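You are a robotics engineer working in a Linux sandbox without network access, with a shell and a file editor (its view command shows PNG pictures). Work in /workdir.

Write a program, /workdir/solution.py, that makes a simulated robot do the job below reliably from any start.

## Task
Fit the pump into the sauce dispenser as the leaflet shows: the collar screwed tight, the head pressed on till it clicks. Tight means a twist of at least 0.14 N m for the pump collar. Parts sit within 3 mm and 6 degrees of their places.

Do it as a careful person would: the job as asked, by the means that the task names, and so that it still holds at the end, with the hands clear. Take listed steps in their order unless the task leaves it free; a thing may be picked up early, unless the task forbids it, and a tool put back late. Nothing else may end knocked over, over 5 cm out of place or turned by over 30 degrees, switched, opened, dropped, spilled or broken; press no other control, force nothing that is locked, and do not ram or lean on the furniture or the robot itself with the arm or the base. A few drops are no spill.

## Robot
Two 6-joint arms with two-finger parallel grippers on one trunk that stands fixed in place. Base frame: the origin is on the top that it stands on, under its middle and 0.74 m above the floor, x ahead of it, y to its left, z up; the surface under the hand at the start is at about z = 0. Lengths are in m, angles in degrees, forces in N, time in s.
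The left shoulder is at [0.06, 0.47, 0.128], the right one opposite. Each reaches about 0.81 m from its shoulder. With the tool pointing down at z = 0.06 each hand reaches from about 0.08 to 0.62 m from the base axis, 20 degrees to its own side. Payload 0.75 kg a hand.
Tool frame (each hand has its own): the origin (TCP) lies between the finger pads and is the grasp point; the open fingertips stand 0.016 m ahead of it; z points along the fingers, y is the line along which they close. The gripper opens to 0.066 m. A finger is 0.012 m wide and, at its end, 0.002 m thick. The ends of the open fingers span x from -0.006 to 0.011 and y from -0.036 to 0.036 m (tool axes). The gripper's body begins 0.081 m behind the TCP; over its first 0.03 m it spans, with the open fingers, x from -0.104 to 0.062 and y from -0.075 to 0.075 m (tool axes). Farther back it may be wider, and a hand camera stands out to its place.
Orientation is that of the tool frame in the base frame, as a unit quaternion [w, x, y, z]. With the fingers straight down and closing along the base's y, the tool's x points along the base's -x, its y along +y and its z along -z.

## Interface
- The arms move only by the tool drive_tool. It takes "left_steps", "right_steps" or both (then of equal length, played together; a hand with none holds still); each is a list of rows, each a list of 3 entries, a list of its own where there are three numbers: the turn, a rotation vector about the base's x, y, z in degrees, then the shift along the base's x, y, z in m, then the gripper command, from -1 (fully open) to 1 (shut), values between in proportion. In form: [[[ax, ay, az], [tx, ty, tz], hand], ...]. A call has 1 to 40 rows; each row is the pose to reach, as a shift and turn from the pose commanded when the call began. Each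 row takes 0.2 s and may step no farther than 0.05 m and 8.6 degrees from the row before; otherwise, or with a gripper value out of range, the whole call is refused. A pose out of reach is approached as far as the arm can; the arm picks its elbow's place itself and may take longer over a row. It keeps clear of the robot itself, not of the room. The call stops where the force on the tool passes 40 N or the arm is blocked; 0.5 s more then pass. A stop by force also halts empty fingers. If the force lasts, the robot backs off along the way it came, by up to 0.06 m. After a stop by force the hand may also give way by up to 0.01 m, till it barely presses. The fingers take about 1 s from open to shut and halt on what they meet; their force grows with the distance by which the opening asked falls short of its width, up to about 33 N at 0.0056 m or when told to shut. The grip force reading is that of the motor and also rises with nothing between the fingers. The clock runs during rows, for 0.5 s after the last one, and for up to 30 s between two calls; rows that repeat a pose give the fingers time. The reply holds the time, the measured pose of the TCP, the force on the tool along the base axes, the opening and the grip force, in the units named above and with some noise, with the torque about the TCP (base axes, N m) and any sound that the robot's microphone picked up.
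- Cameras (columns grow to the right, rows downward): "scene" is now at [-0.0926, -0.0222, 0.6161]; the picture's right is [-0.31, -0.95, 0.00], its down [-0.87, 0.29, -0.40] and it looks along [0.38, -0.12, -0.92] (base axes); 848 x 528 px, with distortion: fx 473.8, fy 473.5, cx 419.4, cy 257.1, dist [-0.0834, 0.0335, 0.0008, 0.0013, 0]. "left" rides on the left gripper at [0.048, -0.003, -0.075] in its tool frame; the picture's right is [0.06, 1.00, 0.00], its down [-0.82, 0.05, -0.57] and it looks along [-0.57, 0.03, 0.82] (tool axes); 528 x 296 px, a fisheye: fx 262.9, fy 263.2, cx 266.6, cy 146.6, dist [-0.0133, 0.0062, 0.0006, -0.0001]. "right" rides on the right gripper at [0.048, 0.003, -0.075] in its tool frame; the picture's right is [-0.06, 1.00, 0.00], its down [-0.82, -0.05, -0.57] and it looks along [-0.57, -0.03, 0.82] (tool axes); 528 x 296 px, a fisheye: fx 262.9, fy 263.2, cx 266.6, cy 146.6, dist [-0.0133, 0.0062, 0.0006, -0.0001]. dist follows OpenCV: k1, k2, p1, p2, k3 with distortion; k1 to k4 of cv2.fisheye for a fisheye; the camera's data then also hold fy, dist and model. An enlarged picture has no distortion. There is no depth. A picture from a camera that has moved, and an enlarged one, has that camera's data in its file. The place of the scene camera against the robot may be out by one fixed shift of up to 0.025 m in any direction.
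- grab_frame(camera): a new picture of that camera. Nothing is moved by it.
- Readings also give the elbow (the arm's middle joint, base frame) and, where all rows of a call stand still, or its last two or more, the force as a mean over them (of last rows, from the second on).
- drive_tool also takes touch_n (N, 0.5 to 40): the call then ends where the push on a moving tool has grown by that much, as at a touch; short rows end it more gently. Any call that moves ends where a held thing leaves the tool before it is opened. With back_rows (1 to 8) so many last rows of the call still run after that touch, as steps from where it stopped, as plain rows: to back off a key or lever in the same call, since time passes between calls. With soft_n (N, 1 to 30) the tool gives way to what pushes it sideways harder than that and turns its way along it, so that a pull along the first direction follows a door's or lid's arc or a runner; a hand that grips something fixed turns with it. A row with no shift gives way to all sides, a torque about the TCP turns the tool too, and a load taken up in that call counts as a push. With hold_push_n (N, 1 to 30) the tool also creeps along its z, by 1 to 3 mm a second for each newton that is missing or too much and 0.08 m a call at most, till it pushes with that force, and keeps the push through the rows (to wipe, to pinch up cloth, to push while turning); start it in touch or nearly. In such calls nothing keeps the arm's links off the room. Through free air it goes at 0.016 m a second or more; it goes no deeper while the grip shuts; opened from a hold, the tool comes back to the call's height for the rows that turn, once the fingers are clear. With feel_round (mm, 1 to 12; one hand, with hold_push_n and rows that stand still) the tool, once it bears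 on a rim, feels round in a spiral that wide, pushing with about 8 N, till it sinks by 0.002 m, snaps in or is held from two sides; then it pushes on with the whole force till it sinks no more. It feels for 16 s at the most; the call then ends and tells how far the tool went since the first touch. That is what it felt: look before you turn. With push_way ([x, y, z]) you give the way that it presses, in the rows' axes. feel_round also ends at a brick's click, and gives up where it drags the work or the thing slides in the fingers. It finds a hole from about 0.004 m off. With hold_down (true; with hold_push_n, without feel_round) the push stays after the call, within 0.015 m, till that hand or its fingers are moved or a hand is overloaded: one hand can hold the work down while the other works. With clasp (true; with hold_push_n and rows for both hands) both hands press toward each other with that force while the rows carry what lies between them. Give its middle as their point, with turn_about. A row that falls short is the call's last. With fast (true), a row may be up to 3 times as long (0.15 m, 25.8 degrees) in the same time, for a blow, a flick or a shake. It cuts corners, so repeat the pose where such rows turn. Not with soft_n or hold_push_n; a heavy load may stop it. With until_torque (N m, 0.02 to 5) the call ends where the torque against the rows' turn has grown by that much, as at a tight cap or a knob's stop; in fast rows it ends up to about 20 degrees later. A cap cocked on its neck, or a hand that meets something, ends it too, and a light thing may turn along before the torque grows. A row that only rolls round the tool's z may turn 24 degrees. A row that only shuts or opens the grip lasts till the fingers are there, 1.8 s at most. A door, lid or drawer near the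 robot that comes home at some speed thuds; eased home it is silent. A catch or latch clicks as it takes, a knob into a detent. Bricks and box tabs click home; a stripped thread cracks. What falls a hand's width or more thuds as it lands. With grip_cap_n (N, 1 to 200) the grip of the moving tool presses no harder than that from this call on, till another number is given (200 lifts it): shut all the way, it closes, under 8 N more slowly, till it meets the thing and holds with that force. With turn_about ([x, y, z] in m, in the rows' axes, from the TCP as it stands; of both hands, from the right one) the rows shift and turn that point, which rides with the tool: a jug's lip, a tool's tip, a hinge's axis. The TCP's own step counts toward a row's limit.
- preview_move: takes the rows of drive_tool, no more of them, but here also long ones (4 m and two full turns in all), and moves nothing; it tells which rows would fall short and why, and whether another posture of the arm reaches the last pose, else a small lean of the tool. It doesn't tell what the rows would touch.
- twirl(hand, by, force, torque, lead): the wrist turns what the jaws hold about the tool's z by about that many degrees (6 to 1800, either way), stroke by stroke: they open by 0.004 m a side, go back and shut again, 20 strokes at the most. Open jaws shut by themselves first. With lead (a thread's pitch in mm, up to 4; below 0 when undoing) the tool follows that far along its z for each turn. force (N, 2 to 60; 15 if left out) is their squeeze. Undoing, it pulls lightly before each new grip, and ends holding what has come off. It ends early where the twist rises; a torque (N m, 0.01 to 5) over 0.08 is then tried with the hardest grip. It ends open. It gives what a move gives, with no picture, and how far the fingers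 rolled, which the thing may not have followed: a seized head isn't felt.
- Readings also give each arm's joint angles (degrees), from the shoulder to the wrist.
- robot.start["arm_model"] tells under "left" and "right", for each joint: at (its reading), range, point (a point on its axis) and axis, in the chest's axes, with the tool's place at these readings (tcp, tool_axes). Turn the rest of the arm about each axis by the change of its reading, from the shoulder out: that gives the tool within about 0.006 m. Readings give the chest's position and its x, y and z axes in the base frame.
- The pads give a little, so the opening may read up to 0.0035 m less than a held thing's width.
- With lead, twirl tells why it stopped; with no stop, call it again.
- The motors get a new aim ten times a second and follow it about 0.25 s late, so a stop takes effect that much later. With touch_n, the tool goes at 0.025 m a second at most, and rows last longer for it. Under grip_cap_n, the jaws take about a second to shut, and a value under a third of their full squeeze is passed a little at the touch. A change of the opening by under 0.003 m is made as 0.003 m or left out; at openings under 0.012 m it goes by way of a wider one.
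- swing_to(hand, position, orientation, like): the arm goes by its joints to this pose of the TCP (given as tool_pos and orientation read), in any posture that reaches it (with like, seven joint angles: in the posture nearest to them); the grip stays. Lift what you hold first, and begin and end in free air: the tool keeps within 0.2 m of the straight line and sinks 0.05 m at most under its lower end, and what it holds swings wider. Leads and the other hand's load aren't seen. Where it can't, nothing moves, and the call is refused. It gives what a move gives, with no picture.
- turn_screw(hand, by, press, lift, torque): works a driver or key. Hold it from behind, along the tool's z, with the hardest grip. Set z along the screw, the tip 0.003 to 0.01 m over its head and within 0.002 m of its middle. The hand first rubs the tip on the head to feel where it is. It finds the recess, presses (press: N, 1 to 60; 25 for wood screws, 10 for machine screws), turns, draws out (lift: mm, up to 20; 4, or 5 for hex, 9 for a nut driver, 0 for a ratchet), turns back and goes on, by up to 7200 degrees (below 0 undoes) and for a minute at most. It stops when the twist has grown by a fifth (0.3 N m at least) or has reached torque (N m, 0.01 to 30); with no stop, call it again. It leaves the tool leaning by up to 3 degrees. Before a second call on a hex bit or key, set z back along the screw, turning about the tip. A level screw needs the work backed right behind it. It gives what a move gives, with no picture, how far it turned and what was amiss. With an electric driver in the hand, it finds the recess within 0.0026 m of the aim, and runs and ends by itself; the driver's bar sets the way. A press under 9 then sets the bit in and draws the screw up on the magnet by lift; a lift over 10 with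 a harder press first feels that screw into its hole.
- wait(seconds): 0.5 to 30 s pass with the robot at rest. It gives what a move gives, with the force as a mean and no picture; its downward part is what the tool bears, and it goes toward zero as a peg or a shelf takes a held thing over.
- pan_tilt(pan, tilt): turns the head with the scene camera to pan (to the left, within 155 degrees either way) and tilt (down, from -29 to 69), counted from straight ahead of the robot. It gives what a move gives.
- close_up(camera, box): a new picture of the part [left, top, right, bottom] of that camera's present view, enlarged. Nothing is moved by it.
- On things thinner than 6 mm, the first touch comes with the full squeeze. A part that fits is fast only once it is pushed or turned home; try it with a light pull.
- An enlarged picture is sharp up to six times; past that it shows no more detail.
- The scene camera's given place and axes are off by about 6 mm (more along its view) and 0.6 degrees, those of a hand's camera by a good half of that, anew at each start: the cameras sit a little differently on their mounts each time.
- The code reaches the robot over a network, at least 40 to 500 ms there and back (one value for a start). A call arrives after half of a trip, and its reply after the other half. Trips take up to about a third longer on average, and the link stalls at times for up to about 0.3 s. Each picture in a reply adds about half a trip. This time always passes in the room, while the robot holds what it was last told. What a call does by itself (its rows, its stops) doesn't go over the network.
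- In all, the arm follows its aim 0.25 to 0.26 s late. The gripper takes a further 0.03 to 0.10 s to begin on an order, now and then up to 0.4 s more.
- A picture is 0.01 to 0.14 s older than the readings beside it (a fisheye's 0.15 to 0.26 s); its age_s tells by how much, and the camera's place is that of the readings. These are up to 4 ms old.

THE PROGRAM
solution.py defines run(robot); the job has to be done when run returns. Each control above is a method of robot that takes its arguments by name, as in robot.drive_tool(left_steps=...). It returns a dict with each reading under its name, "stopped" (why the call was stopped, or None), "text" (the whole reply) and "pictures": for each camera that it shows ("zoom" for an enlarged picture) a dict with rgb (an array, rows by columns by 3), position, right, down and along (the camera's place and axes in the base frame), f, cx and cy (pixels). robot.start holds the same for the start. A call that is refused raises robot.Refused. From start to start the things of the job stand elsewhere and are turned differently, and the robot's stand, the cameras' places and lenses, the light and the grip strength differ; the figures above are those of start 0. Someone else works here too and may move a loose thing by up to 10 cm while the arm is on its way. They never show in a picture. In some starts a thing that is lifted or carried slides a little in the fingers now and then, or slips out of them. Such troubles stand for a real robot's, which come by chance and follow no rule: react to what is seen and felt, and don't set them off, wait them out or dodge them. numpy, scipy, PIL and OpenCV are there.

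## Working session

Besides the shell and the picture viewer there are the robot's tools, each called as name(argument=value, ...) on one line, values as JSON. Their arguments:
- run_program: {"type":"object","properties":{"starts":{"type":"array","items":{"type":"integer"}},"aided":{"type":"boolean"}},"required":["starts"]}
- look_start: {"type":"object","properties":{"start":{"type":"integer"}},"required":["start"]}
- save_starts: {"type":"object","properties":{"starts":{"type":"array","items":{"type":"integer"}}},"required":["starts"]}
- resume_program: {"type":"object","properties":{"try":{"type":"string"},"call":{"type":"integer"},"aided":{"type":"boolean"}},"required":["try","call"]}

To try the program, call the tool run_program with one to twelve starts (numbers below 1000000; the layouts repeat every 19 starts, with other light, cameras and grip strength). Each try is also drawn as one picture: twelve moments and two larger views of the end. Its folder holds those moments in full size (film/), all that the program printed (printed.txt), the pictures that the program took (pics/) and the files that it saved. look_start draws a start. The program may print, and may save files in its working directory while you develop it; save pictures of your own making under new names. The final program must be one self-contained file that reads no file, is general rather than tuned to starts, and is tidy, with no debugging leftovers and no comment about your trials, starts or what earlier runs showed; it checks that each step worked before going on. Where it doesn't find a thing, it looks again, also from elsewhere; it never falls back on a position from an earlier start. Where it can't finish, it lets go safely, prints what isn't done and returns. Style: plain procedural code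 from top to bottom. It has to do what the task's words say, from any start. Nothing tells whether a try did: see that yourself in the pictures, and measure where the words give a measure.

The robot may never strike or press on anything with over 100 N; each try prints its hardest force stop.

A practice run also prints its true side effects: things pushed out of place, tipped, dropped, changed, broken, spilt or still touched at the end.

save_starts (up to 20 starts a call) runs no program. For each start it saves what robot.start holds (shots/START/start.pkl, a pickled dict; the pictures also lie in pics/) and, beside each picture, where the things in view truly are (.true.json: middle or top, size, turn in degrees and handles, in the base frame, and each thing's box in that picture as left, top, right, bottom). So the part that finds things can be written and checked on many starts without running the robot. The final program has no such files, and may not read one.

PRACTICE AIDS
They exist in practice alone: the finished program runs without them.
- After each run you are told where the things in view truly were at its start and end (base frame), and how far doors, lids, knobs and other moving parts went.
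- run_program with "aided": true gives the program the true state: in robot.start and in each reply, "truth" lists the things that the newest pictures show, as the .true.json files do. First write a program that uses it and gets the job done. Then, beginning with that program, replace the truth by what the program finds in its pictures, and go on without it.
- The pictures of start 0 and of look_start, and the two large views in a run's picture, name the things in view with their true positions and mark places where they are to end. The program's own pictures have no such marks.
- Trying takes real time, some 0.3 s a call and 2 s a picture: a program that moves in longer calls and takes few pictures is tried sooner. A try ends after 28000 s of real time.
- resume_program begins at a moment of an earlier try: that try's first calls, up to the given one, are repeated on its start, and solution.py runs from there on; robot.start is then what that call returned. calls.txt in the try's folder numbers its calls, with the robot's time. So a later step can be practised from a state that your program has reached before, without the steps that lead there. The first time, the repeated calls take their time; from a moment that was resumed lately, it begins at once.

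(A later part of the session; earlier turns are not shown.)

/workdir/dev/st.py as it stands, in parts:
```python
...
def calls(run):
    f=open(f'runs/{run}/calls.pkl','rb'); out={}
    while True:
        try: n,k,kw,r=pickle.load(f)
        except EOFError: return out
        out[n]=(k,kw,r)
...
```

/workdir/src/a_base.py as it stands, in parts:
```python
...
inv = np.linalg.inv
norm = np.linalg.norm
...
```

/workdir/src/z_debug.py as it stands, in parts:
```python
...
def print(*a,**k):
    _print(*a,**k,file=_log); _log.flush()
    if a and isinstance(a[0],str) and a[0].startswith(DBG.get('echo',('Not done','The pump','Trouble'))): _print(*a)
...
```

```bash
cd /workdir; ls runs | tail -15; ls runs/054_start203; cat runs/054_start203/printed.txt; sed -n 205,250p runs/054_start203/calls.txt | cut -c1-400; ls dev; cat build.sh
```

```text
053_start197
053_start198
053_start199
054_start200
054_start201
054_start202
054_start203
054_start204
054_start205
054_start206
054_start207
054_start208
054_start217
055_start203
056_start203
calls.txt
film
film.png
pics
printed.txt
solution.py
Trouble: the part can't be centred.
Trouble: the hand can't get to the dispenser.
Trouble: the hand can't get to the dispenser.
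Trouble: the hand can't get to the dispenser.
Trouble: the hand can't get to the dispenser.
Trouble: the hand can't get to the dispenser.
Trouble: the right hand can't get out of the way.
Trouble: the right hand can't get out of the way.
Trouble: the right hand can't get out of the way.
Trouble: the right hand can't get out of the way.
Trouble: the collar has slipped out of the fingers.
Trouble: the right hand can't get out of the way.
Not done: putting the collar on, screwing the collar tight, pressing the head on, clearing the hands.
205 319.4 s drive_tool
206 319.7 s close_up
207 322.9 s drive_tool
208 324.2 s drive_tool
209 325.4 s drive_tool
210 326.8 s drive_tool
211 328.0 s drive_tool
212 329.2 s drive_tool
213 329.6 s close_up
214 332.8 s drive_tool
215 334.1 s drive_tool
216 335.3 s drive_tool
217 336.6 s drive_tool
218 337.9 s drive_tool
219 339.1 s drive_tool
220 339.5 s close_up
221 342.7 s drive_tool
222 343.9 s drive_tool
223 345.2 s drive_tool
224 346.4 s drive_tool
225 347.7 s drive_tool
226 349.0 s drive_tool
227 349.3 s close_up
228 352.3 s drive_tool
229 353.6 s drive_tool
230 354.9 s drive_tool
231 356.2 s drive_tool
232 357.4 s drive_tool
233 358.7 s drive_tool
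234 359.1 s close_up
235 362.6 s drive_tool
236 363.9 s drive_tool
237 365.2 s drive_tool
238 369.2 s drive_tool
239 371.5 s drive_tool
240 371.9 s close_up
241 372.4 s close_up
242 373.2 s close_up
243 374.6 s close_up
244 375.7 s close_up
245 379.5 s drive_tool
246 382.8 s drive_tool
247 383.9 s drive_tool
248 385.2 s drive_tool
249 386.4 s drive_tool
250 387.5 s drive_tool
aim1.py
aim2.py
aim3.py
bundle.py
c1.py
c2.py
c3.py
c4.py
d1.py
d2.py
d3.py
d4.py
d5.py
d6.py
data.py
e1.py
e10.py
e11.py
e12.py
e13.py
e14.py
e15.py
e2.py
e3.py
e4.py
e5.py
e6.py
e7.py
e8.py
e9.py
ed.py
explib.py
f1.py
faces.pkl
fit0.py
h1.py
hx1.py
hx2.py
hx3.py
hx4.py
i1.py
i2.py
i3.py
i4.py
i5.py
i6.py
i7.py
i8.py
l1.py
l2.py
lab1.py
lab2.py
lg.sh
m1.py
m2.py
m3.py
m4.py
m5.py
mont.py
none.py
off.py
old_steps.py
ov.py
ovc.py
plot.py
q1.py
q2.py
q3.py
q4.py
q5.py
re1.py
re10.py
re11.py
re12.py
re13.py
re14.py
re15.py
re16.py
re17.py
re18.py
re19.py
re2.py
re20.py
re21.py
re22.py
re23.py
re24.py
re3.py
re4.py
re5.py
re6.py
re7.py
re8.py
re9.py
s1.py
s2.py
s3.py
s4.py
s5.py
s6.py
s7.py
s8.py
scene_err.pkl
selfc.pkl
sp1.py
sp2.py
sp3.py
st.py
t_ly.py
t_plan.py
t_rand.py
t_top.py
tr.sh
v_drop.py
v_mask.py
vis.py
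#!/bin/bash
# usage: build.sh [dev file]  -> solution.py
cd /workdir
if [ -z "$1" ]; then cat src/[a-y]_*.py > solution.py; else cat src/[a-z]_*.py $@ > solution.py; fi
python3 -m py_compile solution.py && rm -rf __pycache__ && wc -l solution.py
```

```bash
cd /workdir; cat runs/055_start203/printed.txt | head -40; cat runs/056_start203/printed.txt | head -40; cat runs/056_start203/solution.py | tail -30
```

```text
[0.395, -0.0662, 0.2197] [0.245, -0.32, 0.911, 0.089] [52.9, 13.4, 0.0, 79.2, -8.1, 58.3, 16.7] [9.6, 12.6, 2.8] None
[("right joints allow a turn about the tool's z of", [150.0, -190.0])]
[0.3949, -0.0663, 0.2198] [52.9, 13.3, 0.0, 79.3, -8.1, 58.3, 16.7] []
[0.2974, -0.4693, 0.3461] [-0.132, 0.088, 0.945, 0.286] [-21.9, -9.8, 0.0, 85.7, 33.3, 125.3, 3.2] [-6.2, 3.3, -7.1] None
[("right joints allow a turn about the tool's z of", [170.0, -170.0])]
[0.2974, -0.4694, 0.3462] [-21.9, -9.7, 0.0, 85.7, 33.3, 125.3, 3.2] []
def run(robot):
    s = robot.start
    print(s["right_tool_pos"], s["right_orientation"], s["right_joint angles"], s["right_contact_force"], s.get("stopped"))
    print([(k, v) for k, v in s.items() if "reach" in k or "short" in k or "joints" in k])
    r = robot.drive_tool(right_steps=[[[0, 0, 0], [0, 0, 0], 1.0]] * 3)
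    print(r["right_tool_pos"], r["right_joint angles"], [(k, v) for k, v in r.items() if "reach" in k])
```

```bash
cd /workdir; cat > solution.py <<'EOF'
def run(robot):
    s = robot.start
    print(s["text"])
EOF
```

```text
(no output)
```

resume_program(try="054_start203", call=238)

```text
start 203: the program ran to its end; ended at 369 s after 0 calls; force stops 0; side effects: sp collar is still touched; picture: runs/057_start203/film.png
truly, at the start (base frame, m): sauce dispenser middle [0.396, -0.06, 0.06], turned -170.0 degrees; pump barrel middle [0.223, -0.021, 0.056], turned -135.0 degrees; pump spring middle [0.347, 0.191, 0.046], turned -68.0 degrees; pump plunger middle [0.369, 0.136, 0.055], turned -68.0 degrees; pump collar middle [0.533, -0.12, 0.019], turned 170.0 degrees; pump head middle [0.245, -0.405, 0.012], turned -56.0 degrees; pump parts block middle [0.347, 0.191, 0.018], turned -68.0 degrees; pump leaflet middle [0.577, 0.265, 0.133], turned -91.0 degrees
truly, at the end (base frame, m): sauce dispenser middle [0.396, -0.06, 0.06], turned -170.0 degrees; pump barrel middle [0.396, -0.059, 0.084], turned -170.0 degrees; pump plunger middle [0.396, -0.059, 0.145], turned -110.0 degrees; pump collar middle [0.3, -0.472, 0.349], turned 54.0 degrees; pump head middle [0.245, -0.405, 0.012], turned -56.0 degrees; pump leaflet middle [0.577, 0.265, 0.133], turned -91.0 degrees
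time: 369.2
left_tool_pos: [0.2952, 0.4744, 0.3681]
left_orientation: [0.0, 0.01, 1.0, -0.016]
left_contact_force: [-0.5, -0.6, -0.2]
left_ft_torque: [0.0, 0.02, 0.04]
left_gripper_width: 0.0657
left_finger_force: 0.0
left_joint angles: [-2.6, -17.2, 0.0, 80.4, 2.0, 117.0, -2.9]
left_elbow: [0.0277, 0.469, 0.432]
right_tool_pos: [0.2982, -0.4748, 0.3592]
right_orientation: [0.163, 0.084, 0.951, 0.249]
right_contact_force: [6.4, -1.4, 4.4]
right_ft_torque: [-0.17, -0.23, -0.23]
right_gripper_width: 0.0513
right_finger_force: 31.4
right_joint angles: [-29.0, -28.1, 0.0, 98.0, 34.8, 101.5, -9.2]
right_elbow: [-0.0181, -0.427, 0.4211]
right joints allow a turn about the tool's z of: [180.0, -160.0]
chest position: [0.0, -0.0001, 0.1282]
chest axes: [[1.0, 0.0, 0.0], [0.0, 1.0, 0.0], [0.0, 0.0, 1.0]]
head pan, tilt: [-0.1, 68.7]
```

```bash
cd /workdir; cp bak/solution_053.py solution.py; ls runs | tail -2; cat runs/057_start203/printed.txt
```

```text
056_start203
057_start203
time: 369.2
left_tool_pos: [0.2952, 0.4744, 0.3681]
left_orientation: [0.0, 0.01, 1.0, -0.016]
left_contact_force: [-0.5, -0.6, -0.2]
left_ft_torque: [0.0, 0.02, 0.04]
left_gripper_width: 0.0657
left_finger_force: 0.0
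left_joint angles: [-2.6, -17.2, 0.0, 80.4, 2.0, 117.0, -2.9]
left_elbow: [0.0277, 0.469, 0.432]
right_tool_pos: [0.2982, -0.4748, 0.3592]
right_orientation: [0.163, 0.084, 0.951, 0.249]
right_contact_force: [6.4, -1.4, 4.4]
right_ft_torque: [-0.17, -0.23, -0.23]
right_gripper_width: 0.0513
right_finger_force: 31.4
right_joint angles: [-29.0, -28.1, 0.0, 98.0, 34.8, 101.5, -9.2]
right_elbow: [-0.0181, -0.427, 0.4211]
right joints allow a turn about the tool's z of: [180.0, -160.0]
chest position: [0.0, -0.0001, 0.1282]
chest axes: [[1.0, 0.0, 0.0], [0.0, 1.0, 0.0], [0.0, 0.0, 1.0]]
head pan, tilt: [-0.1, 68.7]
```

```bash
cd /workdir; cat > dev/re25.py <<'EOF'
import sys,glob,pickle,numpy as np
from scipy.spatial.transform import Rotation as R
def load(p):
    out=[]
    with open(p,'rb') as f:
        while True:
            try: out.append(pickle.load(f))
            except EOFError: break
    return out
def rd(r,h):
    w,x,y,z=r[h+'_orientation']; return R.from_quat([x,y,z,w])
for p in sorted(glob.glob('runs/%s*/calls.pkl'%sys.argv[1])):
    C=load(p); aim={h:R.from_matrix(np.diag([-1,1,-1.])) for h in('left','right')}; last=None; worst=0; ev=[]
    prev={h:0 for h in aim}
    for n,k,kw,r in C:
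        if 'left_orientation' not in r: continue
        if k=='drive_tool':
            for h in aim:
                if h+'_steps' in kw:
                    if r.get('stopped') and last is not None: aim[h]=aim[h]*rd(last,h).inv()*rd(r,h)
                    else: aim[h]=R.from_rotvec(kw[h+'_steps'][-1][0],degrees=True)*aim[h]
                    e=np.degrees((aim[h]*rd(r,h).inv()).magnitude())
                    if abs(e-prev[h])>4: ev.append((n,h[0],round(prev[h]),round(e),[a for a in r if 'reach' in a or 'short' in a], (r.get('stopped') or '')[:20]))
                    prev[h]=e; worst=max(worst,e)
        last=r
    print(p.split('/')[1],'worst %.1f'%worst,'end',{h[0]:round(v,1) for h,v in prev.items()},ev[:5])
EOF
for r in 046 047 048 049 051 052; do python3 dev/re25.py $r; done | cut -c1-330
```

```text
046_start10 worst 3.0 end {'l': np.float64(1.3), 'r': np.float64(0.6)} []
046_start3 worst 5.8 end {'l': np.float64(1.2), 'r': np.float64(1.6)} []
047_start10 worst 2.4 end {'l': np.float64(0.3), 'r': np.float64(1.0)} []
047_start12 worst 12.5 end {'l': np.float64(0.4), 'r': np.float64(11.5)} []
047_start16 worst 5.0 end {'l': np.float64(0.7), 'r': np.float64(2.5)} []
047_start3 worst 5.0 end {'l': np.float64(1.0), 'r': np.float64(2.7)} []
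047_start5 worst 6.2 end {'l': np.float64(0.7), 'r': np.float64(3.1)} []
047_start7 worst 4.2 end {'l': np.float64(1.5), 'r': np.float64(1.0)} []
048_start10 worst 5.1 end {'l': np.float64(0.8), 'r': np.float64(2.4)} []
048_start12 worst 4.7 end {'l': np.float64(0.5), 'r': np.float64(1.9)} []
048_start16 worst 5.1 end {'l': np.float64(1.0), 'r': np.float64(2.4)} []
048_start3 worst 3.3 end {'l': np.float64(1.9), 'r': np.float64(1.6)} []
048_start5 worst 5.0 end {'l': np.float64(0.6), 'r': np.float64(3.0)} []
048_start7 worst 4.8 end {'l': np.float64(2.0), 'r': np.float64(2.5)} []
049_start123 worst 4.9 end {'l': np.float64(0.5), 'r': np.float64(2.5)} []
049_start124 worst 4.9 end {'l': np.float64(1.5), 'r': np.float64(2.6)} []
049_start125 worst 3.5 end {'l': np.float64(1.4), 'r': np.float64(1.8)} []
049_start126 worst 4.8 end {'l': np.float64(0.6), 'r': np.float64(2.2)} []
049_start127 worst 4.4 end {'l': np.float64(0.7), 'r': np.float64(2.5)} []
049_start128 worst 4.5 end {'l': np.float64(0.7), 'r': np.float64(2.5)} []
049_start129 worst 4.5 end {'l': np.float64(0.6), 'r': np.float64(2.0)} []
049_start130 worst 5.0 end {'l': np.float64(0.6), 'r': np.float64(2.3)} []
049_start131 worst 5.0 end {'l': np.float64(0.5), 'r': np.float64(2.6)} []
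049_start132 worst 4.5 end {'l': np.float64(1.5), 'r': np.float64(2.4)} []
049_start133 worst 4.7 end {'l': np.float64(0.8), 'r': np.float64(1.6)} []
049_start134 worst 4.4 end {'l': np.float64(1.6), 'r': np.float64(0.8)} []
051_start1 worst 4.6 end {'l': np.float64(2.2), 'r': np.float64(0.5)} []
051_start12 worst 4.7 end {'l': np.float64(0.7), 'r': np.float64(2.6)} []
051_start13 worst 4.0 end {'l': np.float64(0.7), 'r': np.float64(2.6)} []
051_start141 worst 3.3 end {'l': np.float64(0.6), 'r': np.float64(0.9)} []
051_start18 worst 5.5 end {'l': np.float64(0.6), 'r': np.float64(2.4)} []
051_start300017 worst 4.1 end {'l': np.float64(1.3), 'r': np.float64(0.5)} []
051_start4 worst 4.4 end {'l': np.float64(0.8), 'r': np.float64(2.2)} []
051_start9 worst 4.9 end {'l': np.float64(0.8), 'r': np.float64(1.9)} []
052_start146 worst 4.1 end {'l': np.float64(0.6), 'r': np.float64(2.0)} []
052_start155 worst 4.1 end {'l': np.float64(1.1), 'r': np.float64(2.0)} []
052_start157 worst 4.8 end {'l': np.float64(1.6), 'r': np.float64(2.3)} []
052_start158 worst 4.8 end {'l': np.float64(0.7), 'r': np.float64(2.5)} []
052_start160 worst 4.6 end {'l': np.float64(1.1), 'r': np.float64(0.7)} []
052_start162 worst 4.6 end {'l': np.float64(1.5), 'r': np.float64(1.3)} []
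052_start167 worst 5.7 end {'l': np.float64(0.8), 'r': np.float64(2.3)} []
052_start174 worst 4.6 end {'l': np.float64(0.8), 'r': np.float64(2.4)} []
```

```bash
cd /workdir; for r in 03 04; do python3 dev/re25.py $r; done | sed 's/np.float64//g' | awk '$3>6.5' | cut -c1-300; cat > dev/re26.py <<'EOF'
import sys,glob,pickle,numpy as np
from scipy.spatial.transform import Rotation as R
def load(p):
    out=[]
    with open(p,'rb') as f:
        while True:
            try: out.append(pickle.load(f))
            except EOFError: break
    return out
def rd(r,h):
    w,x,y,z=r[h+'_orientation']; return R.from_quat([x,y,z,w])
C=load('runs/%s/calls.pkl'%sys.argv[1]); h=sys.argv[2]; aim=R.from_matrix(np.diag([-1,1,-1.])); last=None; shown=np.zeros(3)
for n,k,kw,r in C:
    if 'left_orientation' not in r: continue
    if k=='drive_tool' and h+'_steps' in kw:
        if r.get('stopped') and last is not None: aim=aim*rd(last,h).inv()*rd(r,h)
        else: aim=R.from_rotvec(kw[h+'_steps'][-1][0],degrees=True)*aim
        e=(rd(r,h).inv()*aim).as_rotvec(degrees=True)
        if np.linalg.norm(e-shown)>float(sys.argv[3]):
            shown=e; print(n,e.round(1),len(kw[h+'_steps']),np.round(kw[h+'_steps'][-1][0],1),r[h+'_joint angles'],[a for a in r if 'reach' in a or 'short' in a],(r.get('stopped') or '')[:30])
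    last=r
EOF
python3 dev/re26.py 047_start12 right 1.5 | cut -c1-200 | tail -40
```

```text
032_start63 worst 6.7 end {'l': (1.4), 'r': (6.7)} []
032_start64 worst 6.6 end {'l': (4.4), 'r': (0.3)} []
033_start64 worst 71.5 end {'l': (5.8), 'r': (71.5)} [(1, 'r', 0, 71, [], ''), (7, 'l', 0, 5, [], '')]
035_start64 worst 71.5 end {'l': (5.2), 'r': (71.0)} [(1, 'r', 0, 71, [], ''), (7, 'l', 0, 5, [], '')]
036_start64 worst 12.8 end {'l': 0, 'r': (12.8)} [(116, 'r', 1, 12, ['right hand out of reach, approached as far as the arm can'], '')]
039_start0 worst 7.5 end {'l': (1.4), 'r': (4.9)} []
039_start2 worst 6.6 end {'l': (1.3), 'r': (6.4)} []
039_start3 worst 6.8 end {'l': (2.0), 'r': (5.6)} []
047_start12 worst 12.5 end {'l': (0.4), 'r': (11.5)} []
87 [ 0.4 -1.5 -0.2] 2 [-0.1 -0.1 -0.2] [73.3, 40.6, 0.0, 62.1, 5.2, 52.2, -7.9] [] 
99 [ 0.2 -3.  -0. ] 5 [ 1.4 -0.5 -0.3] [73.2, 39.8, 0.0, 55.1, 4.4, 60.4, -6.9] [] 
104 [-0.2 -1.1  0.1] 9 [ 0.8  0.7 -9.6] [78.8, -18.1, 0.0, 115.6, -2.6, 55.4, 10.9] [] 
196 [-0.3  1.7  0.2] 2 [ 2.1  0.8 -0.2] [101.2, -4.7, 0.0, 138.3, -9.2, 75.4, 168.9] [] 
198 [0.  0.1 0.2] 3 [-2.  -0.1  0.1] [100.0, -2.1, 0.0, 143.1, -9.9, 68.5, 168.7] [] 
208 [-0.5 -1.8 -0.1] 2 [ 1.2 -0.2 -0. ] [77.7, -12.6, 0.0, 111.3, -3.8, 48.6, 11.6] [] 
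214 [ 0.  -0.3 -0.1] 2 [-1.7  0.4 -0.2] [77.8, -13.0, 0.0, 112.5, -3.7, 47.5, 12.0] [] 
241 [ 0.9  1.6 -0.2] 34 [   3.7    6.7 -132.9] [76.6, 7.5, 0.0, 87.2, 0.6, 84.6, -147.4] [] 
249 [-0.1 -0.   0.7] 40 [ 0.7 -3.6 79.6] [76.1, 8.1, 0.0, 96.6, 1.1, 73.2, 135.0] [] 
262 [ 1.5  1.1 -0.2] 40 [  0.8   4.2 -89.5] [76.4, 8.0, 0.0, 95.7, 0.9, 74.4, -126.9] [] 
266 [0.2 0.3 0.4] 2 [-1.7  0.8 -0.9] [76.0, 8.5, 0.0, 96.1, 1.3, 73.9, -147.7] [] 
273 [ 1.4  1.3 -0.2] 40 [  0.8   3.7 -82.9] [76.3, 8.2, 0.0, 96.1, 0.9, 74.0, -133.8] [] 
280 [-0.   0.4  0.8] 40 [  -2.     6.  -159.6] [76.2, 8.6, 0.0, 97.1, 1.0, 72.0, 14.3] [] 
283 [1.9 1.2 2.1] 34 [  -1.3    5.2 -131.8] [76.1, 9.4, 0.0, 93.8, 0.6, 76.6, -147.5] [] 
292 [2.5 1.7 3.6] 3 [-0.   0.1 -1.5] [76.0, 8.1, 0.0, 96.4, 1.4, 73.2, -145.1] [] 
301 [ 1.2 -1.1  2.7] 30 [ -2.5 -13.6 142.8] [-2.4, -17.7, 0.0, 82.2, 5.8, 114.3, 3.4] [] 
310 [1.6 0.3 2.1] 25 [ 28.1 -13.2 155.5] [39.2, 8.1, 0.0, 113.8, 22.0, 71.8, -125.6] [] 
317 [3.3 0.8 1.6] 2 [ 1.3 -1.7 -0.4] [42.3, 12.2, 0.0, 120.5, 26.7, 59.1, -127.3] [] 
326 [-0.   1.4  2.9] 36 [ -3.   -8.8 171.3] [92.0, 19.2, 0.0, 69.2, -20.3, 104.2, 125.1] [] 
337 [ 1.3 -0.3  2.2] 17 [ 8.4 18.1 32.4] [-2.6, -18.2, 0.0, 83.0, 4.5, 113.4, 2.5] [] 
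351 [ 0.2 -1.7  2.7] 2 [ 2.4 -0.5 -0.2] [78.7, -6.8, 0.0, 100.4, -4.7, 66.9, 39.2] [] 
353 [ 1.3 -0.2  2.4] 3 [-2.1  0.1  0.4] [78.6, -5.2, 0.0, 104.3, -5.3, 61.5, 39.3] [] 
355 [ 0.1 -1.3  2.6] 2 [ 1.5 -0.2  0. ] [78.3, -4.6, 0.0, 103.4, -5.0, 61.9, 38.8] [] 
358 [ 1.5 -0.1  2.5] 2 [-1.7  0.1 -0. ] [77.8, -4.6, 0.0, 103.3, -4.3, 61.9, 38.1] [] 
365 [ 0.  -1.2  2.3] 6 [ 1.1 -0.1 -0. ] [80.1, -6.9, 0.0, 96.0, -6.6, 72.2, 44.2] [] 
370 [1.1 0.1 2.6] 4 [-1.   0.2 -0.3] [79.0, -4.4, 0.0, 99.2, -6.3, 66.4, 43.8] [] 
372 [2.1 1.1 2.1] 4 [-0.7  0.1 -0.1] [78.9, -4.5, 0.0, 100.0, -6.5, 65.0, 44.2] [] 
374 [2.7 2.4 1.7] 4 [-0.6  0.2 -0.3] [79.0, -4.5, 0.0, 100.0, -6.8, 65.0, 44.5] [] 
377 [4.3 3.9 1.7] 4 [-0.7 -0.   0. ] [78.8, -4.5, 0.0, 100.1, -6.4, 64.9, 44.0] [] 
379 [5.  5.2 1.1] 4 [-0.7  0.4  0.2] [78.9, -4.4, 0.0, 100.1, -6.5, 64.8, 44.4] [] 
399 [ 6.6  5.7 -0.1] 19 [ 26.4  23.6 111.1] [56.3, 19.4, 0.0, 68.9, 35.7, 109.3, -60.4] [] 
416 [5.6 6.9 0.4] 4 [-0.2 -0.2 -0. ] [62.9, 10.9, 0.0, 82.8, 26.3, 92.9, -64.4] [] 
418 [4.5 8.1 1.1] 4 [-1.2  0.3 -0.2] [62.9, 10.8, 0.0, 83.1, 26.3, 92.5, -64.2] [] 
448 [3.8 9.7 1.2] 4 [-0.3 -0.  -0. ] [60.1, 10.3, 0.0, 85.5, 32.2, 91.1, -66.7] [] 
452 [ 2.3 11.2  1.9] 4 [-0.9  0.4  0.1] [60.1, 10.0, 0.0, 85.8, 31.7, 91.1, -66.8] [] 
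469 [ 0.6 12.3  1.9] 16 [ 4.1 -9.8 16.6] [85.5, -0.7, 0.0, 93.7, -10.8, 79.6, 74.5] [] 
```

```bash
cd /workdir; cat > dev/re27.py <<'EOF'
import sys,glob,pickle,numpy as np
from scipy.spatial.transform import Rotation as R
np.set_printoptions(suppress=True,linewidth=220)
def load(p):
    out=[]
    with open(p,'rb') as f:
        while True:
            try: out.append(pickle.load(f))
            except EOFError: break
    return out
def rd(r,h):
    w,x,y,z=r[h+'_orientation']; return R.from_quat([x,y,z,w])
C=load('runs/%s/calls.pkl'%sys.argv[1]); h=sys.argv[2]; aim=R.from_matrix(np.diag([-1,1,-1.])); last=None; a,b=int(sys.argv[3]),int(sys.argv[4])
for n,k,kw,r in C:
    if 'left_orientation' not in r: continue
    if k=='drive_tool' and h+'_steps' in kw:
        if r.get('stopped') and last is not None: aim=aim*rd(last,h).inv()*rd(r,h)
        else: aim=R.from_rotvec(kw[h+'_steps'][-1][0],degrees=True)*aim
        e=(aim*rd(r,h).inv()).as_rotvec(degrees=True)
        if a<=n<=b:
            print(n,'e',e.round(1),len(kw[h+'_steps']),'ask',np.round(kw[h+'_steps'][-1][0],1),np.round(np.array(kw[h+'_steps'][-1][1])*1e3,1),'got',(rd(r,h)*rd(last,h).inv()).as_rotvec(degrees=True).round(1),np.round((np.array(r[h+'_tool_pos'])-last[h+'_tool_pos'])*1e3,1),r[h+'_contact_force'],[x for x in r if 'reach' in x or 'short' in x],(r.get('stopped') or '')[:30])
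    last=r
EOF
python3 dev/re27.py 047_start12 right 360 400 | cut -c1-200; python3 dev/re27.py 047_start12 right 410 456 | cut -c1-200
```

```text
360 e [ 0.6 -0.2 -2.5] 2 ask [ 1.2 -0.6  0.2] [-1.6  0.8  6.5] got [-0.1 -0.5 -0.1] [-1.1  0.2 -0.1] [1.1, 4.8, 0.0] [] 
362 e [ 0.5 -0.3 -2.4] 2 ask [0. 0. 0.] [0. 0. 0.] got [ 0.1  0.2 -0.1] [-0.5  0.7  0.1] [3.0, 6.4, 1.5] [] 
363 e [ 0.  -0.5 -2.6] 2 ask [-0.8  0.2 -4.2] [ 0.6  3.4 -3.2] got [-0.3  0.3 -4. ] [ 0.6  0.6 -0.2] [-0.6, -7.6, -0.3] [] 
364 e [ 0.  -0.2 -2.6] 2 ask [0. 0. 0.] [0. 0. 0.] got [-0.  -0.3 -0. ] [0.5 0.  0.2] [-0.2, -4.4, 0.0] [] 
365 e [ 1.1 -0.3 -2.4] 6 ask [ 1.1 -0.1 -0. ] [ -9.5 -14.8  56.8] got [ 0.1 -0.1 -0.3] [ -8.5 -10.4  50.8] [1.0, 1.8, -5.7] [] 
366 e [ 0.9 -0.3 -2.4] 2 ask [0. 0. 0.] [0. 0. 0.] got [0.2 0.1 0.1] [ 0.1 -0.2  0.8] [1.0, 3.1, -3.9] [] 
367 e [ 1.  -0.3 -2.4] 2 ask [0. 0. 0.] [0. 0. 0.] got [-0.1 -0.  -0.1] [-0.5 -0.3  1.6] [1.4, 7.2, 0.8] [] 
368 e [-0.3  0.2 -2.6] 4 ask [-1.4  0.5  0.1] [ 10.6  12.8 -36.7] got [-0.2  0.   0.4] [  9.4  11.9 -27.6] [-1.0, 1.1, 4.6] [] 
369 e [ 0.6  0.1 -2.3] 2 ask [ 1.   0.  -0.3] [-2.  -3.1  7.9] got [ 0.2  0.1 -0.6] [-0.2 -0.6  0.1] [3.6, 11.2, 2.6] [] 
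370 e [-0.5  0.2 -2.8] 4 ask [-1.   0.2 -0.3] [  1.2   3.  -13.2] got [0.1 0.1 0.2] [-0.5  0.1 -5.5] [-0.5, 2.6, 5.6] [] 
371 e [-1.1  0.3 -2.6] 4 ask [-0.  -0.1  0.2] [-1.7  0.4 -5.6] got [ 0.5 -0.2 -0.1] [ 0.3  1.2 -2.1] [0.6, 3.1, 10.0] [] 
372 e [-1.9  0.4 -2.5] 4 ask [-0.7  0.1 -0.1] [ 0.3 -1.3 -4.1] got [ 0.2 -0.  -0.2] [ 1.2  0.1 -1.1] [0.4, 3.3, 11.9] [] 
373 e [-2.6  0.5 -2.4] 4 ask [-0.9  0.1  0.5] [-0.7 -1.1 -4. ] got [-0.2 -0.1  0.4] [-0.1 -0.2 -0.1] [0.3, 0.1, 13.7] [] 
374 e [-3.3  0.9 -2.1] 4 ask [-0.6  0.2 -0.3] [-0.7 -0.9 -4. ] got [ 0.  -0.2 -0.6] [ 0.   0.  -0.2] [1.6, 3.9, 18.8] [] 
375 e [-4.   1.2 -2.4] 4 ask [-0.6  0.4  0. ] [ 1.1 -1.4 -3.9] got [0.  0.1 0.2] [-0.1  0.  -0.2] [0.3, 3.6, 21.0] [] 
376 e [-4.7  1.1 -2.2] 4 ask [-0.7  0.3  0.1] [-0.6 -0.9 -3.9] got [ 0.   0.4 -0.1] [-0.2  0.  -0.1] [1.5, 6.0, 27.5] [] 
377 e [-5.4  1.2 -2.3] 4 ask [-0.7 -0.   0. ] [-1.9 -0.6 -4. ] got [ 0.  -0.1  0.1] [ 0.1  0.1 -0.1] [0.3, 1.0, 27.4] [] 
378 e [-6.1  1.4 -2.2] 4 ask [-0.7  0.   0. ] [-0.5 -1.  -4. ] got [-0.1 -0.1 -0.1] [-0.2  0.1 -0.2] [0.9, 4.4, 34.6] [] 
379 e [-6.9  1.7 -1.8] 4 ask [-0.7  0.4  0.2] [-0.7 -1.  -4. ] got [ 0.1  0.  -0.1] [ 0.   0.1 -0.1] [1.4, -1.3, 34.5] [] 
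380 e [-7.4  1.7 -1.5] 4 ask [-0.8  0.2  0.3] [-0.8 -1.  -4. ] got [-0.3  0.2 -0. ] [-0.5 -0.3 -0.3] [-0.9, -5.9, 31.5] [] 
381 e [-7.4  1.7 -1.5] 4 ask [-0.2 -0.3  0.4] [ 0.8  0.2 -3.5] got [ 0.4 -0.4  0.3] [1.2 0.4 1.2] [0.8, -0.1, 2.9] [] stopped in row 4 (right hand):
382 e [-6.3  1.4 -1.3] 4 ask [-0.   0.5  0.8] [-12.6 -15.6  37.5] got [-1.2  0.6  0.8] [-12.1 -14.3  29.7] [1.4, 1.0, -5.2] [] 
383 e [-6.6  1.3 -1.7] 2 ask [0. 0. 0.] [0. 0. 0.] got [0.3 0.2 0.4] [-1.4 -0.4  1.6] [2.4, 4.9, -1.0] [] 
385 e [-6.7  1.2 -1.7] 2 ask [0. 0. 0.] [0. 0. 0.] got [0.1 0.  0. ] [0.  0.2 0.8] [0.1, 4.9, -0.5] [] 
386 e [-7.4  1.4 -1.4] 5 ask [-1.2  0.4  0.4] [-0.9  3.5 37.7] got [-0.4  0.2  0.1] [-0.2  1.2 42.2] [-1.4, -7.8, -7.5] [] 
387 e [-5.5  4.9 -1.5] 16 ask [-12.    7.2 -41.4] [ 155.3 -373.2   68.4] got [-11.8   8.2 -41.1] [ 156.6 -372.    69.4] [0.4, 0.8, -5.9] [] 
393 e [-6.3  4.3 -1.9] 16 ask [ 3.4 -4.  15.8] [-174.6  377.9 -141. ] got [ 3.2 -4.9 16.1] [-176.8  377.3 -134.9] [0.0, -0.4, 2.7] [] 
398 e [-6.2  4.3 -1.8] 2 ask [0. 0. 0.] [0. 0. 0.] got [-0.1 -0.  -0.1] [ 0.1  0.  -0.9] [-0.7, -1.6, 2.2] [] 
399 e [-1.  -8.6  0.3] 19 ask [ 26.4  23.6 111.1] [63.1  6.7 27. ] got [ 26.8  25.2 110.2] [62.7  7.3 21.2] [-7.0, -10.0, -5.0] [] 
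400 e [ 0.1 -9.3 -1. ] 3 ask [  4.6 -13.4   2.6] [ 0.5 -1.7  2.1] got [  4.  -12.7   3.2] [ 3.5  0.7 -3.6] [8.0, 13.7, 5.3] [] 
410 e [-0.9 -8.4 -1.2] 2 ask [0. 0. 0.] [0. 0. 0.] got [ 0.1  0.1 -0.3] [-0.4  0.3  0.3] [-1.0, -1.8, -0.5] [] 
411 e [-0.9 -8.6 -1.2] 2 ask [0. 0. 0.] [0. 0. 0.] got [-0.1  0.2 -0. ] [0.4 0.  0.2] [-5.2, -6.4, -2.7] [] 
412 e [ 0.1 -9.1 -1.1] 3 ask [ 0.4 -0.7  0.2] [-25.7   0.  -13.8] got [-0.6 -0.2  0.2] [-23.7   1.9 -17.8] [7.7, 12.7, 4.1] [] 
413 e [-0.8 -8.6 -0.6] 4 ask [-0.9  0.4  0.1] [  0.8   1.3 -11.4] got [-0.  -0.1 -0.4] [-0.4  0.8 -5. ] [4.4, 7.4, 5.4] [] 
414 e [-1.6 -8.6 -0.5] 4 ask [ 0.   0.4 -0.1] [ 1.8  0.4 -6.7] got [ 0.8  0.4 -0.2] [ 0.6  0.7 -1. ] [5.2, 8.4, 12.6] [] 
415 e [-2.1 -8.6 -0.3] 4 ask [-1.  -0.2  0.7] [-1.4 -1.3 -3.9] got [-0.4 -0.2  0.5] [-0.1 -2.3 -0.5] [-1.0, -3.2, 9.2] [] 
416 e [-2.3 -8.6 -0.4] 4 ask [-0.2 -0.2 -0. ] [ 0.3  1.4 -4.4] got [ 0.1 -0.1  0.1] [ 0.3  1.3 -0.1] [2.8, 0.3, 17.9] [] 
417 e [-3.1 -8.5 -0.3] 4 ask [-0.5  0.1 -0.1] [-0.3 -0.4 -4. ] got [ 0.3 -0.  -0.1] [-0.1  0.5 -0.1] [0.8, -0.6, 20.2] [] 
418 e [-4.1 -8.3 -0.3] 4 ask [-1.2  0.3 -0.2] [-0.7 -1.7 -3.9] got [-0.3  0.1 -0.2] [-0.3 -0.4 -0.2] [1.7, -0.5, 25.2] [] 
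419 e [-4.4 -8.3  0.2] 4 ask [-0.5  0.   0.4] [ 0.  -0.4 -4. ] got [-0.1 -0.   0. ] [-0.1 -0.1 -0.2] [0.7, -2.7, 27.9] [] 
420 e [-4.6 -8.5  0.3] 4 ask [-0.1 -0.1  0.1] [ 0.7  0.9 -4.2] got [ 0.   0.1 -0. ] [-0.1 -0.2 -0.3] [0.0, -6.0, 33.0] [] 
421 e [-4.6 -8.5  0.3] 4 ask [-0.5 -0.   0.2] [ 0.1 -0.2 -4. ] got [ 0.2  0.  -0.3] [0.  0.7 0.8] [0.0, -2.0, 2.6] [] stopped in row 3 (right hand):
422 e [-4.5 -8.5  0.2] 4 ask [-0.7 -0.1  0.6] [24.9 -2.6 23.6] got [-0.6 -0.1  0.8] [22.8 -5.5 22.2] [-6.9, -9.8, -5.5] [] 
423 e [-4.7 -8.6  0.3] 2 ask [0. 0. 0.] [0. 0. 0.] got [ 0.1  0.1 -0.2] [0.4 0.1 0.3] [-3.6, -6.2, -2.3] [] 
428 e [-4.7 -8.6  0.3] 2 ask [0. 0. 0.] [0. 0. 0.] got [0. 0. 0.] [0.4 0.3 0.3] [-3.7, -4.7, -1.8] [] 
429 e [-4.3 -9.1 -0.5] 2 ask [ 0.5 -4.2 -3.2] [-5.9 -3.7 12.2] got [-0.3 -3.4 -2.7] [-3.7  0.3  7. ] [6.5, 11.6, 4.2] [] 
431 e [-5.3 -8.  -0. ] 3 ask [2.1 8.7 0.7] [ -0.    2.1 -33.2] got [3.2 7.6 0.5] [ -0.7   1.1 -22.9] [0.6, 1.4, 4.5] [] 
432 e [-4.8 -8.3  0.7] 2 ask [ 0.1 -0.1  0.8] [-3.7 -2.5  3.6] got [-0.3  0.1  0.1] [-0.4 -0.8 -0.3] [3.1, 4.2, 2.4] [] 
433 e [-4.2 -8.5  0.3] 2 ask [ 0.8 -0.3  0.4] [-1.3 -0.   2.9] got [ 0.3 -0.1  0.7] [-1.3 -0.2 -0.4] [5.7, 8.5, 1.7] [] 
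435 e [-4.9 -8.3  0.5] 3 ask [-1.1  1.6  0.5] [-13.7   4.4 -34.4] got [-0.4  1.3  0.5] [-16.7   1.9 -28.7] [-0.8, -2.6, 1.5] [] 
436 e [-4.6 -8.7  0.3] 2 ask [ 0.1 -0.3 -0.2] [3.8 0.2 3.1] got [-0.2  0.1  0.1] [ 1.2 -0.9  0.2] [-3.6, -5.5, -2.2] [] 
437 e [-4.7 -8.8  0.5] 2 ask [ 0.2 -0.2  0.2] [-0.5  1.8  2.1] got [ 0.3 -0.1 -0.1] [0.5 1.  1.7] [-3.9, -8.4, -3.1] [] 
438 e [-4.6 -8.8  0.5] 2 ask [ 0.1 -0.2  0.2] [-0.1  1.   1. ] got [ 0.1 -0.2  0.1] [0.8 0.9 1. ] [-4.9, -8.5, -4.1] [] 
440 e [-4.6 -8.7  0.5] 2 ask [0. 0. 0.] [0. 0. 0.] got [-0.  -0.1  0. ] [-0.2  0.1  0. ] [-1.5, -2.8, -0.1] [] 
441 e [-4.2 -8.5 -0.2] 2 ask [ 1.  -0.4 -1.6] [ 0.3 -3.1  5.1] got [ 0.4 -0.4 -1.1] [-0.2 -0.8  0.4] [7.1, 12.7, 2.4] [] 
442 e [-4.2 -8.5 -0.1] 2 ask [0. 0. 0.] [0. 0. 0.] got [-0.  -0.  -0.1] [ 0.  -0.1  0.1] [4.5, 8.8, 0.5] [] 
443 e [-4.9 -8.2 -0. ] 6 ask [-0.4  0.2 -0. ] [27.3 -4.3 38.6] got [ 0.3 -0.2 -0.1] [25.8 -5.3 44.1] [-6.9, -9.0, -4.7] [] 
444 e [-5.  -8.4 -0. ] 2 ask [0. 0. 0.] [0. 0. 0.] got [ 0.1  0.2 -0. ] [0.4 0.  0.3] [-4.4, -7.0, -3.1] [] 
445 e [-5.  -8.4 -0. ] 2 ask [0. 0. 0.] [0. 0. 0.] got [0. 0. 0.] [0.1 0.1 0. ] [-3.2, -4.7, -1.1] [] 
446 e [-3.9 -8.6  0.2] 4 ask [ 0.7 -0.3  0.4] [-30.3   4.1 -12. ] got [-0.3 -0.1  0.1] [-25.9   5.5 -18.9] [8.1, 12.2, 3.7] [] 
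447 e [-5.2 -8.2  0.4] 4 ask [-1.   0.4  0. ] [  1.7   2.1 -13.8] got [ 0.3 -0.1 -0.1] [-0.5  0.3 -4. ] [1.0, 1.4, 4.5] [] 
448 e [-6.  -8.6  0.4] 4 ask [-0.3 -0.  -0. ] [ 0.4  0.1 -5.8] got [ 0.5  0.4 -0. ] [-0.6  1.9 -2. ] [5.5, 6.2, 13.6] [] 
449 e [-6.6 -8.7  0.5] 4 ask [-0.9 -0.4 -0.1] [ 0.7 -1.7 -4. ] got [-0.3 -0.3 -0.1] [ 0.6 -0.5 -0.4] [-0.4, -1.6, 12.1] [] 
450 e [-6.7 -8.9  0.8] 4 ask [-0.2 -0.3  0.3] [ 0.9 -0.2 -4.2] got [-0.1 -0.2  0. ] [ 0.4 -0.2 -0.1] [3.5, 3.3, 18.4] [] 
451 e [-7.3 -8.7  1. ] 4 ask [-0.4  0.1  0.2] [ 0.1 -1.1 -4. ] got [ 0.2 -0.1 -0. ] [-0.4 -0.3  0.1] [-0.3, -2.1, 19.1] [] 
452 e [-8.1 -8.3  0.9] 4 ask [-0.9  0.4  0.1] [ 1.1 -2.2 -3.8] got [-0.1 -0.1  0.3] [-0.5 -1.1 -0.5] [0.2, -1.6, 22.6] [] 
453 e [-8.6 -8.2  0.9] 4 ask [-0.5  0.2 -0.2] [ 1.1 -0.3 -4.2] got [-0.1  0.2 -0.1] [ 1.5 -0.8 -0.3] [-1.3, -4.3, 26.6] [] 
454 e [-8.6 -8.3  1.5] 4 ask [-0.2 -0.1  0.1] [-0.9  1.8 -4.2] got [-0.2  0.1 -0.5] [ 2.7 -0.9 -1.5] [1.6, -6.1, 31.8] [] 
455 e [-8.7 -8.4  2.1] 4 ask [-0.3  0.   0.5] [-2.2  1.1 -4. ] got [-0.1  0.1  0. ] [-0.2  0.1 -0.1] [3.6, -6.6, 38.0] [] 
456 e [-8.7 -8.4  2.1] 4 ask [-0.2 -0.   0.5] [-2.1  1.1 -4. ] got [ 0.1  0.1 -0.2] [-0.1 -0.1  0.9] [-1.9, -4.0, 2.3] [] stopped in row 4 (right hand):
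```

```bash
cd /workdir; ls runs/054_start203/pics | sed -n 1,200p | tr '\n' ' '; grep -n -v drive_tool runs/054_start203/calls.txt | sed -n 1,200p | awk '{print $1,$2,$4}' | cut -d: -f2 | tr '\n' ';'
```

```text
000_left.json 000_left.png 000_right.json 000_right.png 000_scene.json 000_scene.png 001_zoom.json 001_zoom.png 003_zoom.json 003_zoom.png 007_zoom.json 007_zoom.png 008_zoom.json 008_zoom.png 009_zoom.json 009_zoom.png 010_zoom.json 010_zoom.png 011_zoom.json 011_zoom.png 013_zoom.json 013_zoom.png 014_zoom.json 014_zoom.png 015_zoom.json 015_zoom.png 016_zoom.json 016_zoom.png 018_zoom.json 018_zoom.png 019_zoom.json 019_zoom.png 023_zoom.json 023_zoom.png 026_zoom.json 026_zoom.png 031_zoom.json 031_zoom.png 037_zoom.json 037_zoom.png 041_zoom.json 041_zoom.png 044_zoom.json 044_zoom.png 054_zoom.json 054_zoom.png 066_zoom.json 066_zoom.png 072_zoom.json 072_zoom.png 073_zoom.json 073_zoom.png 076_zoom.json 076_zoom.png 077_zoom.json 077_zoom.png 078_zoom.json 078_zoom.png 079_zoom.json 079_zoom.png 080_zoom.json 080_zoom.png 081_zoom.json 081_zoom.png 082_zoom.json 082_zoom.png 084_zoom.json 084_zoom.png 088_zoom.json 088_zoom.png 091_zoom.json 091_zoom.png 095_zoom.json 095_zoom.png 097_zoom.json 097_zoom.png 101_zoom.json 101_zoom.png 104_zoom.json 104_zoom.png 118_zoom.json 118_zoom.png 124_zoom.json 124_zoom.png 132_zoom.json 132_zoom.png 133_zoom.json 133_zoom.png 135_zoom.json 135_zoom.png 136_zoom.json 136_zoom.png 137_zoom.json 137_zoom.png 138_zoom.json 138_zoom.png 140_zoom.json 140_zoom.png 141_zoom.json 141_zoom.png 142_zoom.json 142_zoom.png 147_zoom.json 147_zoom.png 151_zoom.json 151_zoom.png 153_zoom.json 153_zoom.png 157_zoom.json 157_zoom.png 159_zoom.json 159_zoom.png 173_zoom.json 173_zoom.png 178_zoom.json 178_zoom.png 183_zoom.json 183_zoom.png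 184_zoom.json 184_zoom.png 186_zoom.json 186_zoom.png 187_zoom.json 187_zoom.png 189_zoom.json 189_zoom.png 190_zoom.json 190_zoom.png 191_zoom.json 191_zoom.png 192_zoom.json 192_zoom.png 193_zoom.json 193_zoom.png 197_zoom.json 197_zoom.png 205_zoom.json 205_zoom.png 213_zoom.json 213_zoom.png 217_zoom.json 217_zoom.png 220_zoom.json 220_zoom.png 234_zoom.json 234_zoom.png 242_zoom.json 242_zoom.png 249_zoom.json 249_zoom.png 257_zoom.json 257_zoom.png 265_zoom.json 265_zoom.png 272_zoom.json 272_zoom.png 279_zoom.json 279_zoom.png 280_zoom.json 280_zoom.png 281_zoom.json 281_zoom.png 282_zoom.json 282_zoom.png 283_zoom.json 283_zoom.png 295_zoom.json 295_zoom.png 296_zoom.json 296_zoom.png 297_zoom.json 297_zoom.png 298_zoom.json 298_zoom.png 299_zoom.json 299_zoom.png 307_zoom.json 307_zoom.png 308_zoom.json 308_zoom.png 309_zoom.json 309_zoom.png 310_zoom.json 310_zoom.png 311_zoom.json 311_zoom.png 330_zoom.json 330_zoom.png 331_zoom.json 331_zoom.png 332_zoom.json 332_zoom.png 333_zoom.json 333_zoom.png 334_zoom.json 334_zoom.png 346_zoom.json 346_zoom.png 347_zoom.json 347_zoom.png 1 0.2 close_up;3 4.7 close_up;5 10.3 pan_tilt;6 10.7 close_up;7 11.3 close_up;8 11.9 close_up;9 12.9 close_up;10 14.6 close_up;11 15.8 close_up;12 16.8 close_up;13 18.2 close_up;14 19.6 close_up;15 20.6 close_up;16 21.6 close_up;17 23.6 preview_move;19 27.8 close_up;22 32.3 close_up;26 37.4 close_up;31 43.8 close_up;34 48.6 close_up;36 52.4 close_up;44 63.9 close_up;54 80.6 close_up;58 87.7 close_up;59 89.8 close_up;61 95.0 close_up;62 95.6 close_up;63 96.3 close_up;64 97.6 close_up;65 98.7 close_up;66 99.6 close_up;67 100.6 close_up;68 101.6 close_up;69 103.3 preview_move;71 108.2 close_up;74 113.9 close_up;77 117.9 close_up;79 120.1 close_up;82 124.7 close_up;84 128.7 close_up;96 145.3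 close_up;101 153.8 close_up;107 170.1 close_up;108 172.1 close_up;110 176.9 close_up;111 177.4 close_up;112 178.2 close_up;113 179.3 close_up;114 180.3 close_up;115 181.2 close_up;116 182.1 close_up;117 183.8 preview_move;120 189.4 close_up;124 194.6 close_up;126 197.2 close_up;129 202.2 close_up;131 205.9 close_up;143 222.6 close_up;148 231.2 close_up;152 238.5 close_up;153 240.8 close_up;155 246.5 close_up;156 247.0 close_up;157 247.8 close_up;158 249.2 close_up;159 250.2 close_up;160 251.4 close_up;161 252.4 close_up;162 253.9 preview_move;165 260.0 close_up;172 269.1 close_up;179 277.9 close_up;183 284.2 close_up;186 290.7 close_up;199 309.3 close_up;206 319.7 close_up;213 329.6 close_up;220 339.5 close_up;227 349.3 close_up;234 359.1 close_up;240 371.9 close_up;241 372.4 close_up;242 373.2 close_up;243 374.6 close_up;244 375.7 close_up;255 397.1 close_up;256 397.7 close_up;257 398.5 close_up;258 399.9 close_up;259 400.9 close_up;266 418.9 close_up;267 419.5 close_up;268 420.3 close_up;269 422.0 close_up;270 423.1 close_up;287 466.8 close_up;288 467.4 close_up;289 468.2 close_up;290 469.9 close_up;291 471.0 close_up;302 497.4 close_up;303 498.0 close_up;304 498.8 close_up;305 500.4 close_up;306 501.5 close_up;
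```

```bash
cd /workdir; ./build.sh dev/none.py
```

```text
1713 solution.py
```

run_program(starts=[203])

```text
start 203: the program ran to its end; ended at 732 s after 402 calls; force stops 0; side effects: none; picture: runs/058_start203/film.png
truly, at the start (base frame, m): sauce dispenser middle [0.396, -0.06, 0.06], turned -170.0 degrees; pump barrel middle [0.223, -0.021, 0.056], turned -135.0 degrees; pump spring middle [0.347, 0.191, 0.046], turned -68.0 degrees; pump plunger middle [0.369, 0.136, 0.055], turned -68.0 degrees; pump collar middle [0.533, -0.12, 0.019], turned 170.0 degrees; pump head middle [0.245, -0.405, 0.012], turned -56.0 degrees; pump parts block middle [0.347, 0.191, 0.018], turned -68.0 degrees; pump leaflet middle [0.577, 0.265, 0.133], turned -91.0 degrees
truly, at the end (base frame, m): sauce dispenser middle [0.396, -0.06, 0.06], turned -170.0 degrees; pump barrel middle [0.396, -0.06, 0.084], turned -169.0 degrees; pump spring middle [0.396, -0.061, 0.096], turned -122.0 degrees; pump plunger middle [0.396, -0.06, 0.145], turned -95.0 degrees; pump collar middle [0.396, -0.06, 0.125], turned 172.0 degrees; pump head middle [0.391, -0.033, 0.177], turned -169.0 degrees; pump leaflet middle [0.577, 0.265, 0.133], turned -91.0 degrees; pump parts block middle [0.347, 0.191, 0.018], turned -68.0 degrees
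Trouble: the collar is not where it was.
The pump is fitted: the collar is tight and the head has clicked on.
```

```bash
cd /workdir; cp bak/solution_053.py solution.py; python3 dev/re25.py 058 | cut -c1-600
```

```text
058_start203 worst 3.2 end {'l': np.float64(1.0), 'r': np.float64(1.8)} []
```

```bash
cd /workdir; cmp solution.py bak/solution_053.py && echo same; cat runs/054_start203/pics/197_zoom.json | head -c 900; echo; sed -n 15,62p runs/054_start203/calls.txt | awk '{printf "%s %s %s; ",$1,$2,substr($4,1,5)}'; echo; sed -n 158,204p runs/054_start203/calls.txt | awk '{printf "%s %s %s; ",$1,$2,substr($4,1,5)}'
```

```text
same
{"position": [0.5607, -0.2348, 0.1003], "right": [-0.9758, -0.2048, 0.0763], "down": [-0.0076, 0.3809, 0.9246], "along": [-0.2183, 0.9017, -0.3732], "f": 559.5, "cx": 261.2, "cy": 411.8, "age_s": 0.237}
15 20.6 close; 16 21.6 close; 17 23.6 previ; 18 27.4 drive; 19 27.8 close; 20 29.9 drive; 21 32.0 drive; 22 32.3 close; 23 34.6 drive; 24 35.8 drive; 25 37.1 drive; 26 37.4 close; 27 39.7 drive; 28 41.0 drive; 29 42.2 drive; 30 43.5 drive; 31 43.8 close; 32 46.4 drive; 33 48.3 drive; 34 48.6 close; 35 52.0 drive; 36 52.4 close; 37 55.4 drive; 38 56.7 drive; 39 57.9 drive; 40 59.2 drive; 41 61.0 drive; 42 62.3 drive; 43 63.6 drive; 44 63.9 close; 45 66.9 drive; 46 68.6 drive; 47 70.3 drive; 48 71.9 drive; 49 73.6 drive; 50 75.2 drive; 51 76.9 drive; 52 78.6 drive; 53 80.2 drive; 54 80.6 close; 55 83.8 drive; 56 85.9 drive; 57 87.4 drive; 58 87.7 close; 59 89.8 close; 60 94.7 drive; 61 95.0 close; 62 95.6 close; 
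158 249.2 close; 159 250.2 close; 160 251.4 close; 161 252.4 close; 162 253.9 previ; 163 255.2 drive; 164 259.6 drive; 165 260.0 close; 166 262.4 drive; 167 263.7 drive; 168 264.9 drive; 169 266.2 drive; 170 267.4 drive; 171 268.7 drive; 172 269.1 close; 173 271.3 drive; 174 272.6 drive; 175 273.8 drive; 176 275.1 drive; 177 276.3 drive; 178 277.6 drive; 179 277.9 close; 180 280.7 drive; 181 282.6 drive; 182 283.8 drive; 183 284.2 close; 184 286.7 drive; 185 290.4 drive; 186 290.7 close; 187 295.0 drive; 188 296.3 drive; 189 297.6 drive; 190 298.8 drive; 191 300.1 drive; 192 301.3 drive; 193 302.6 drive; 194 303.9 drive; 195 305.2 drive; 196 306.4 drive; 197 307.7 drive; 198 309.0 drive; 199 309.3 close; 200 313.0 drive; 201 314.3 drive; 202 315.6 drive; 203 316.8 drive; 204 318.1 drive; 
```

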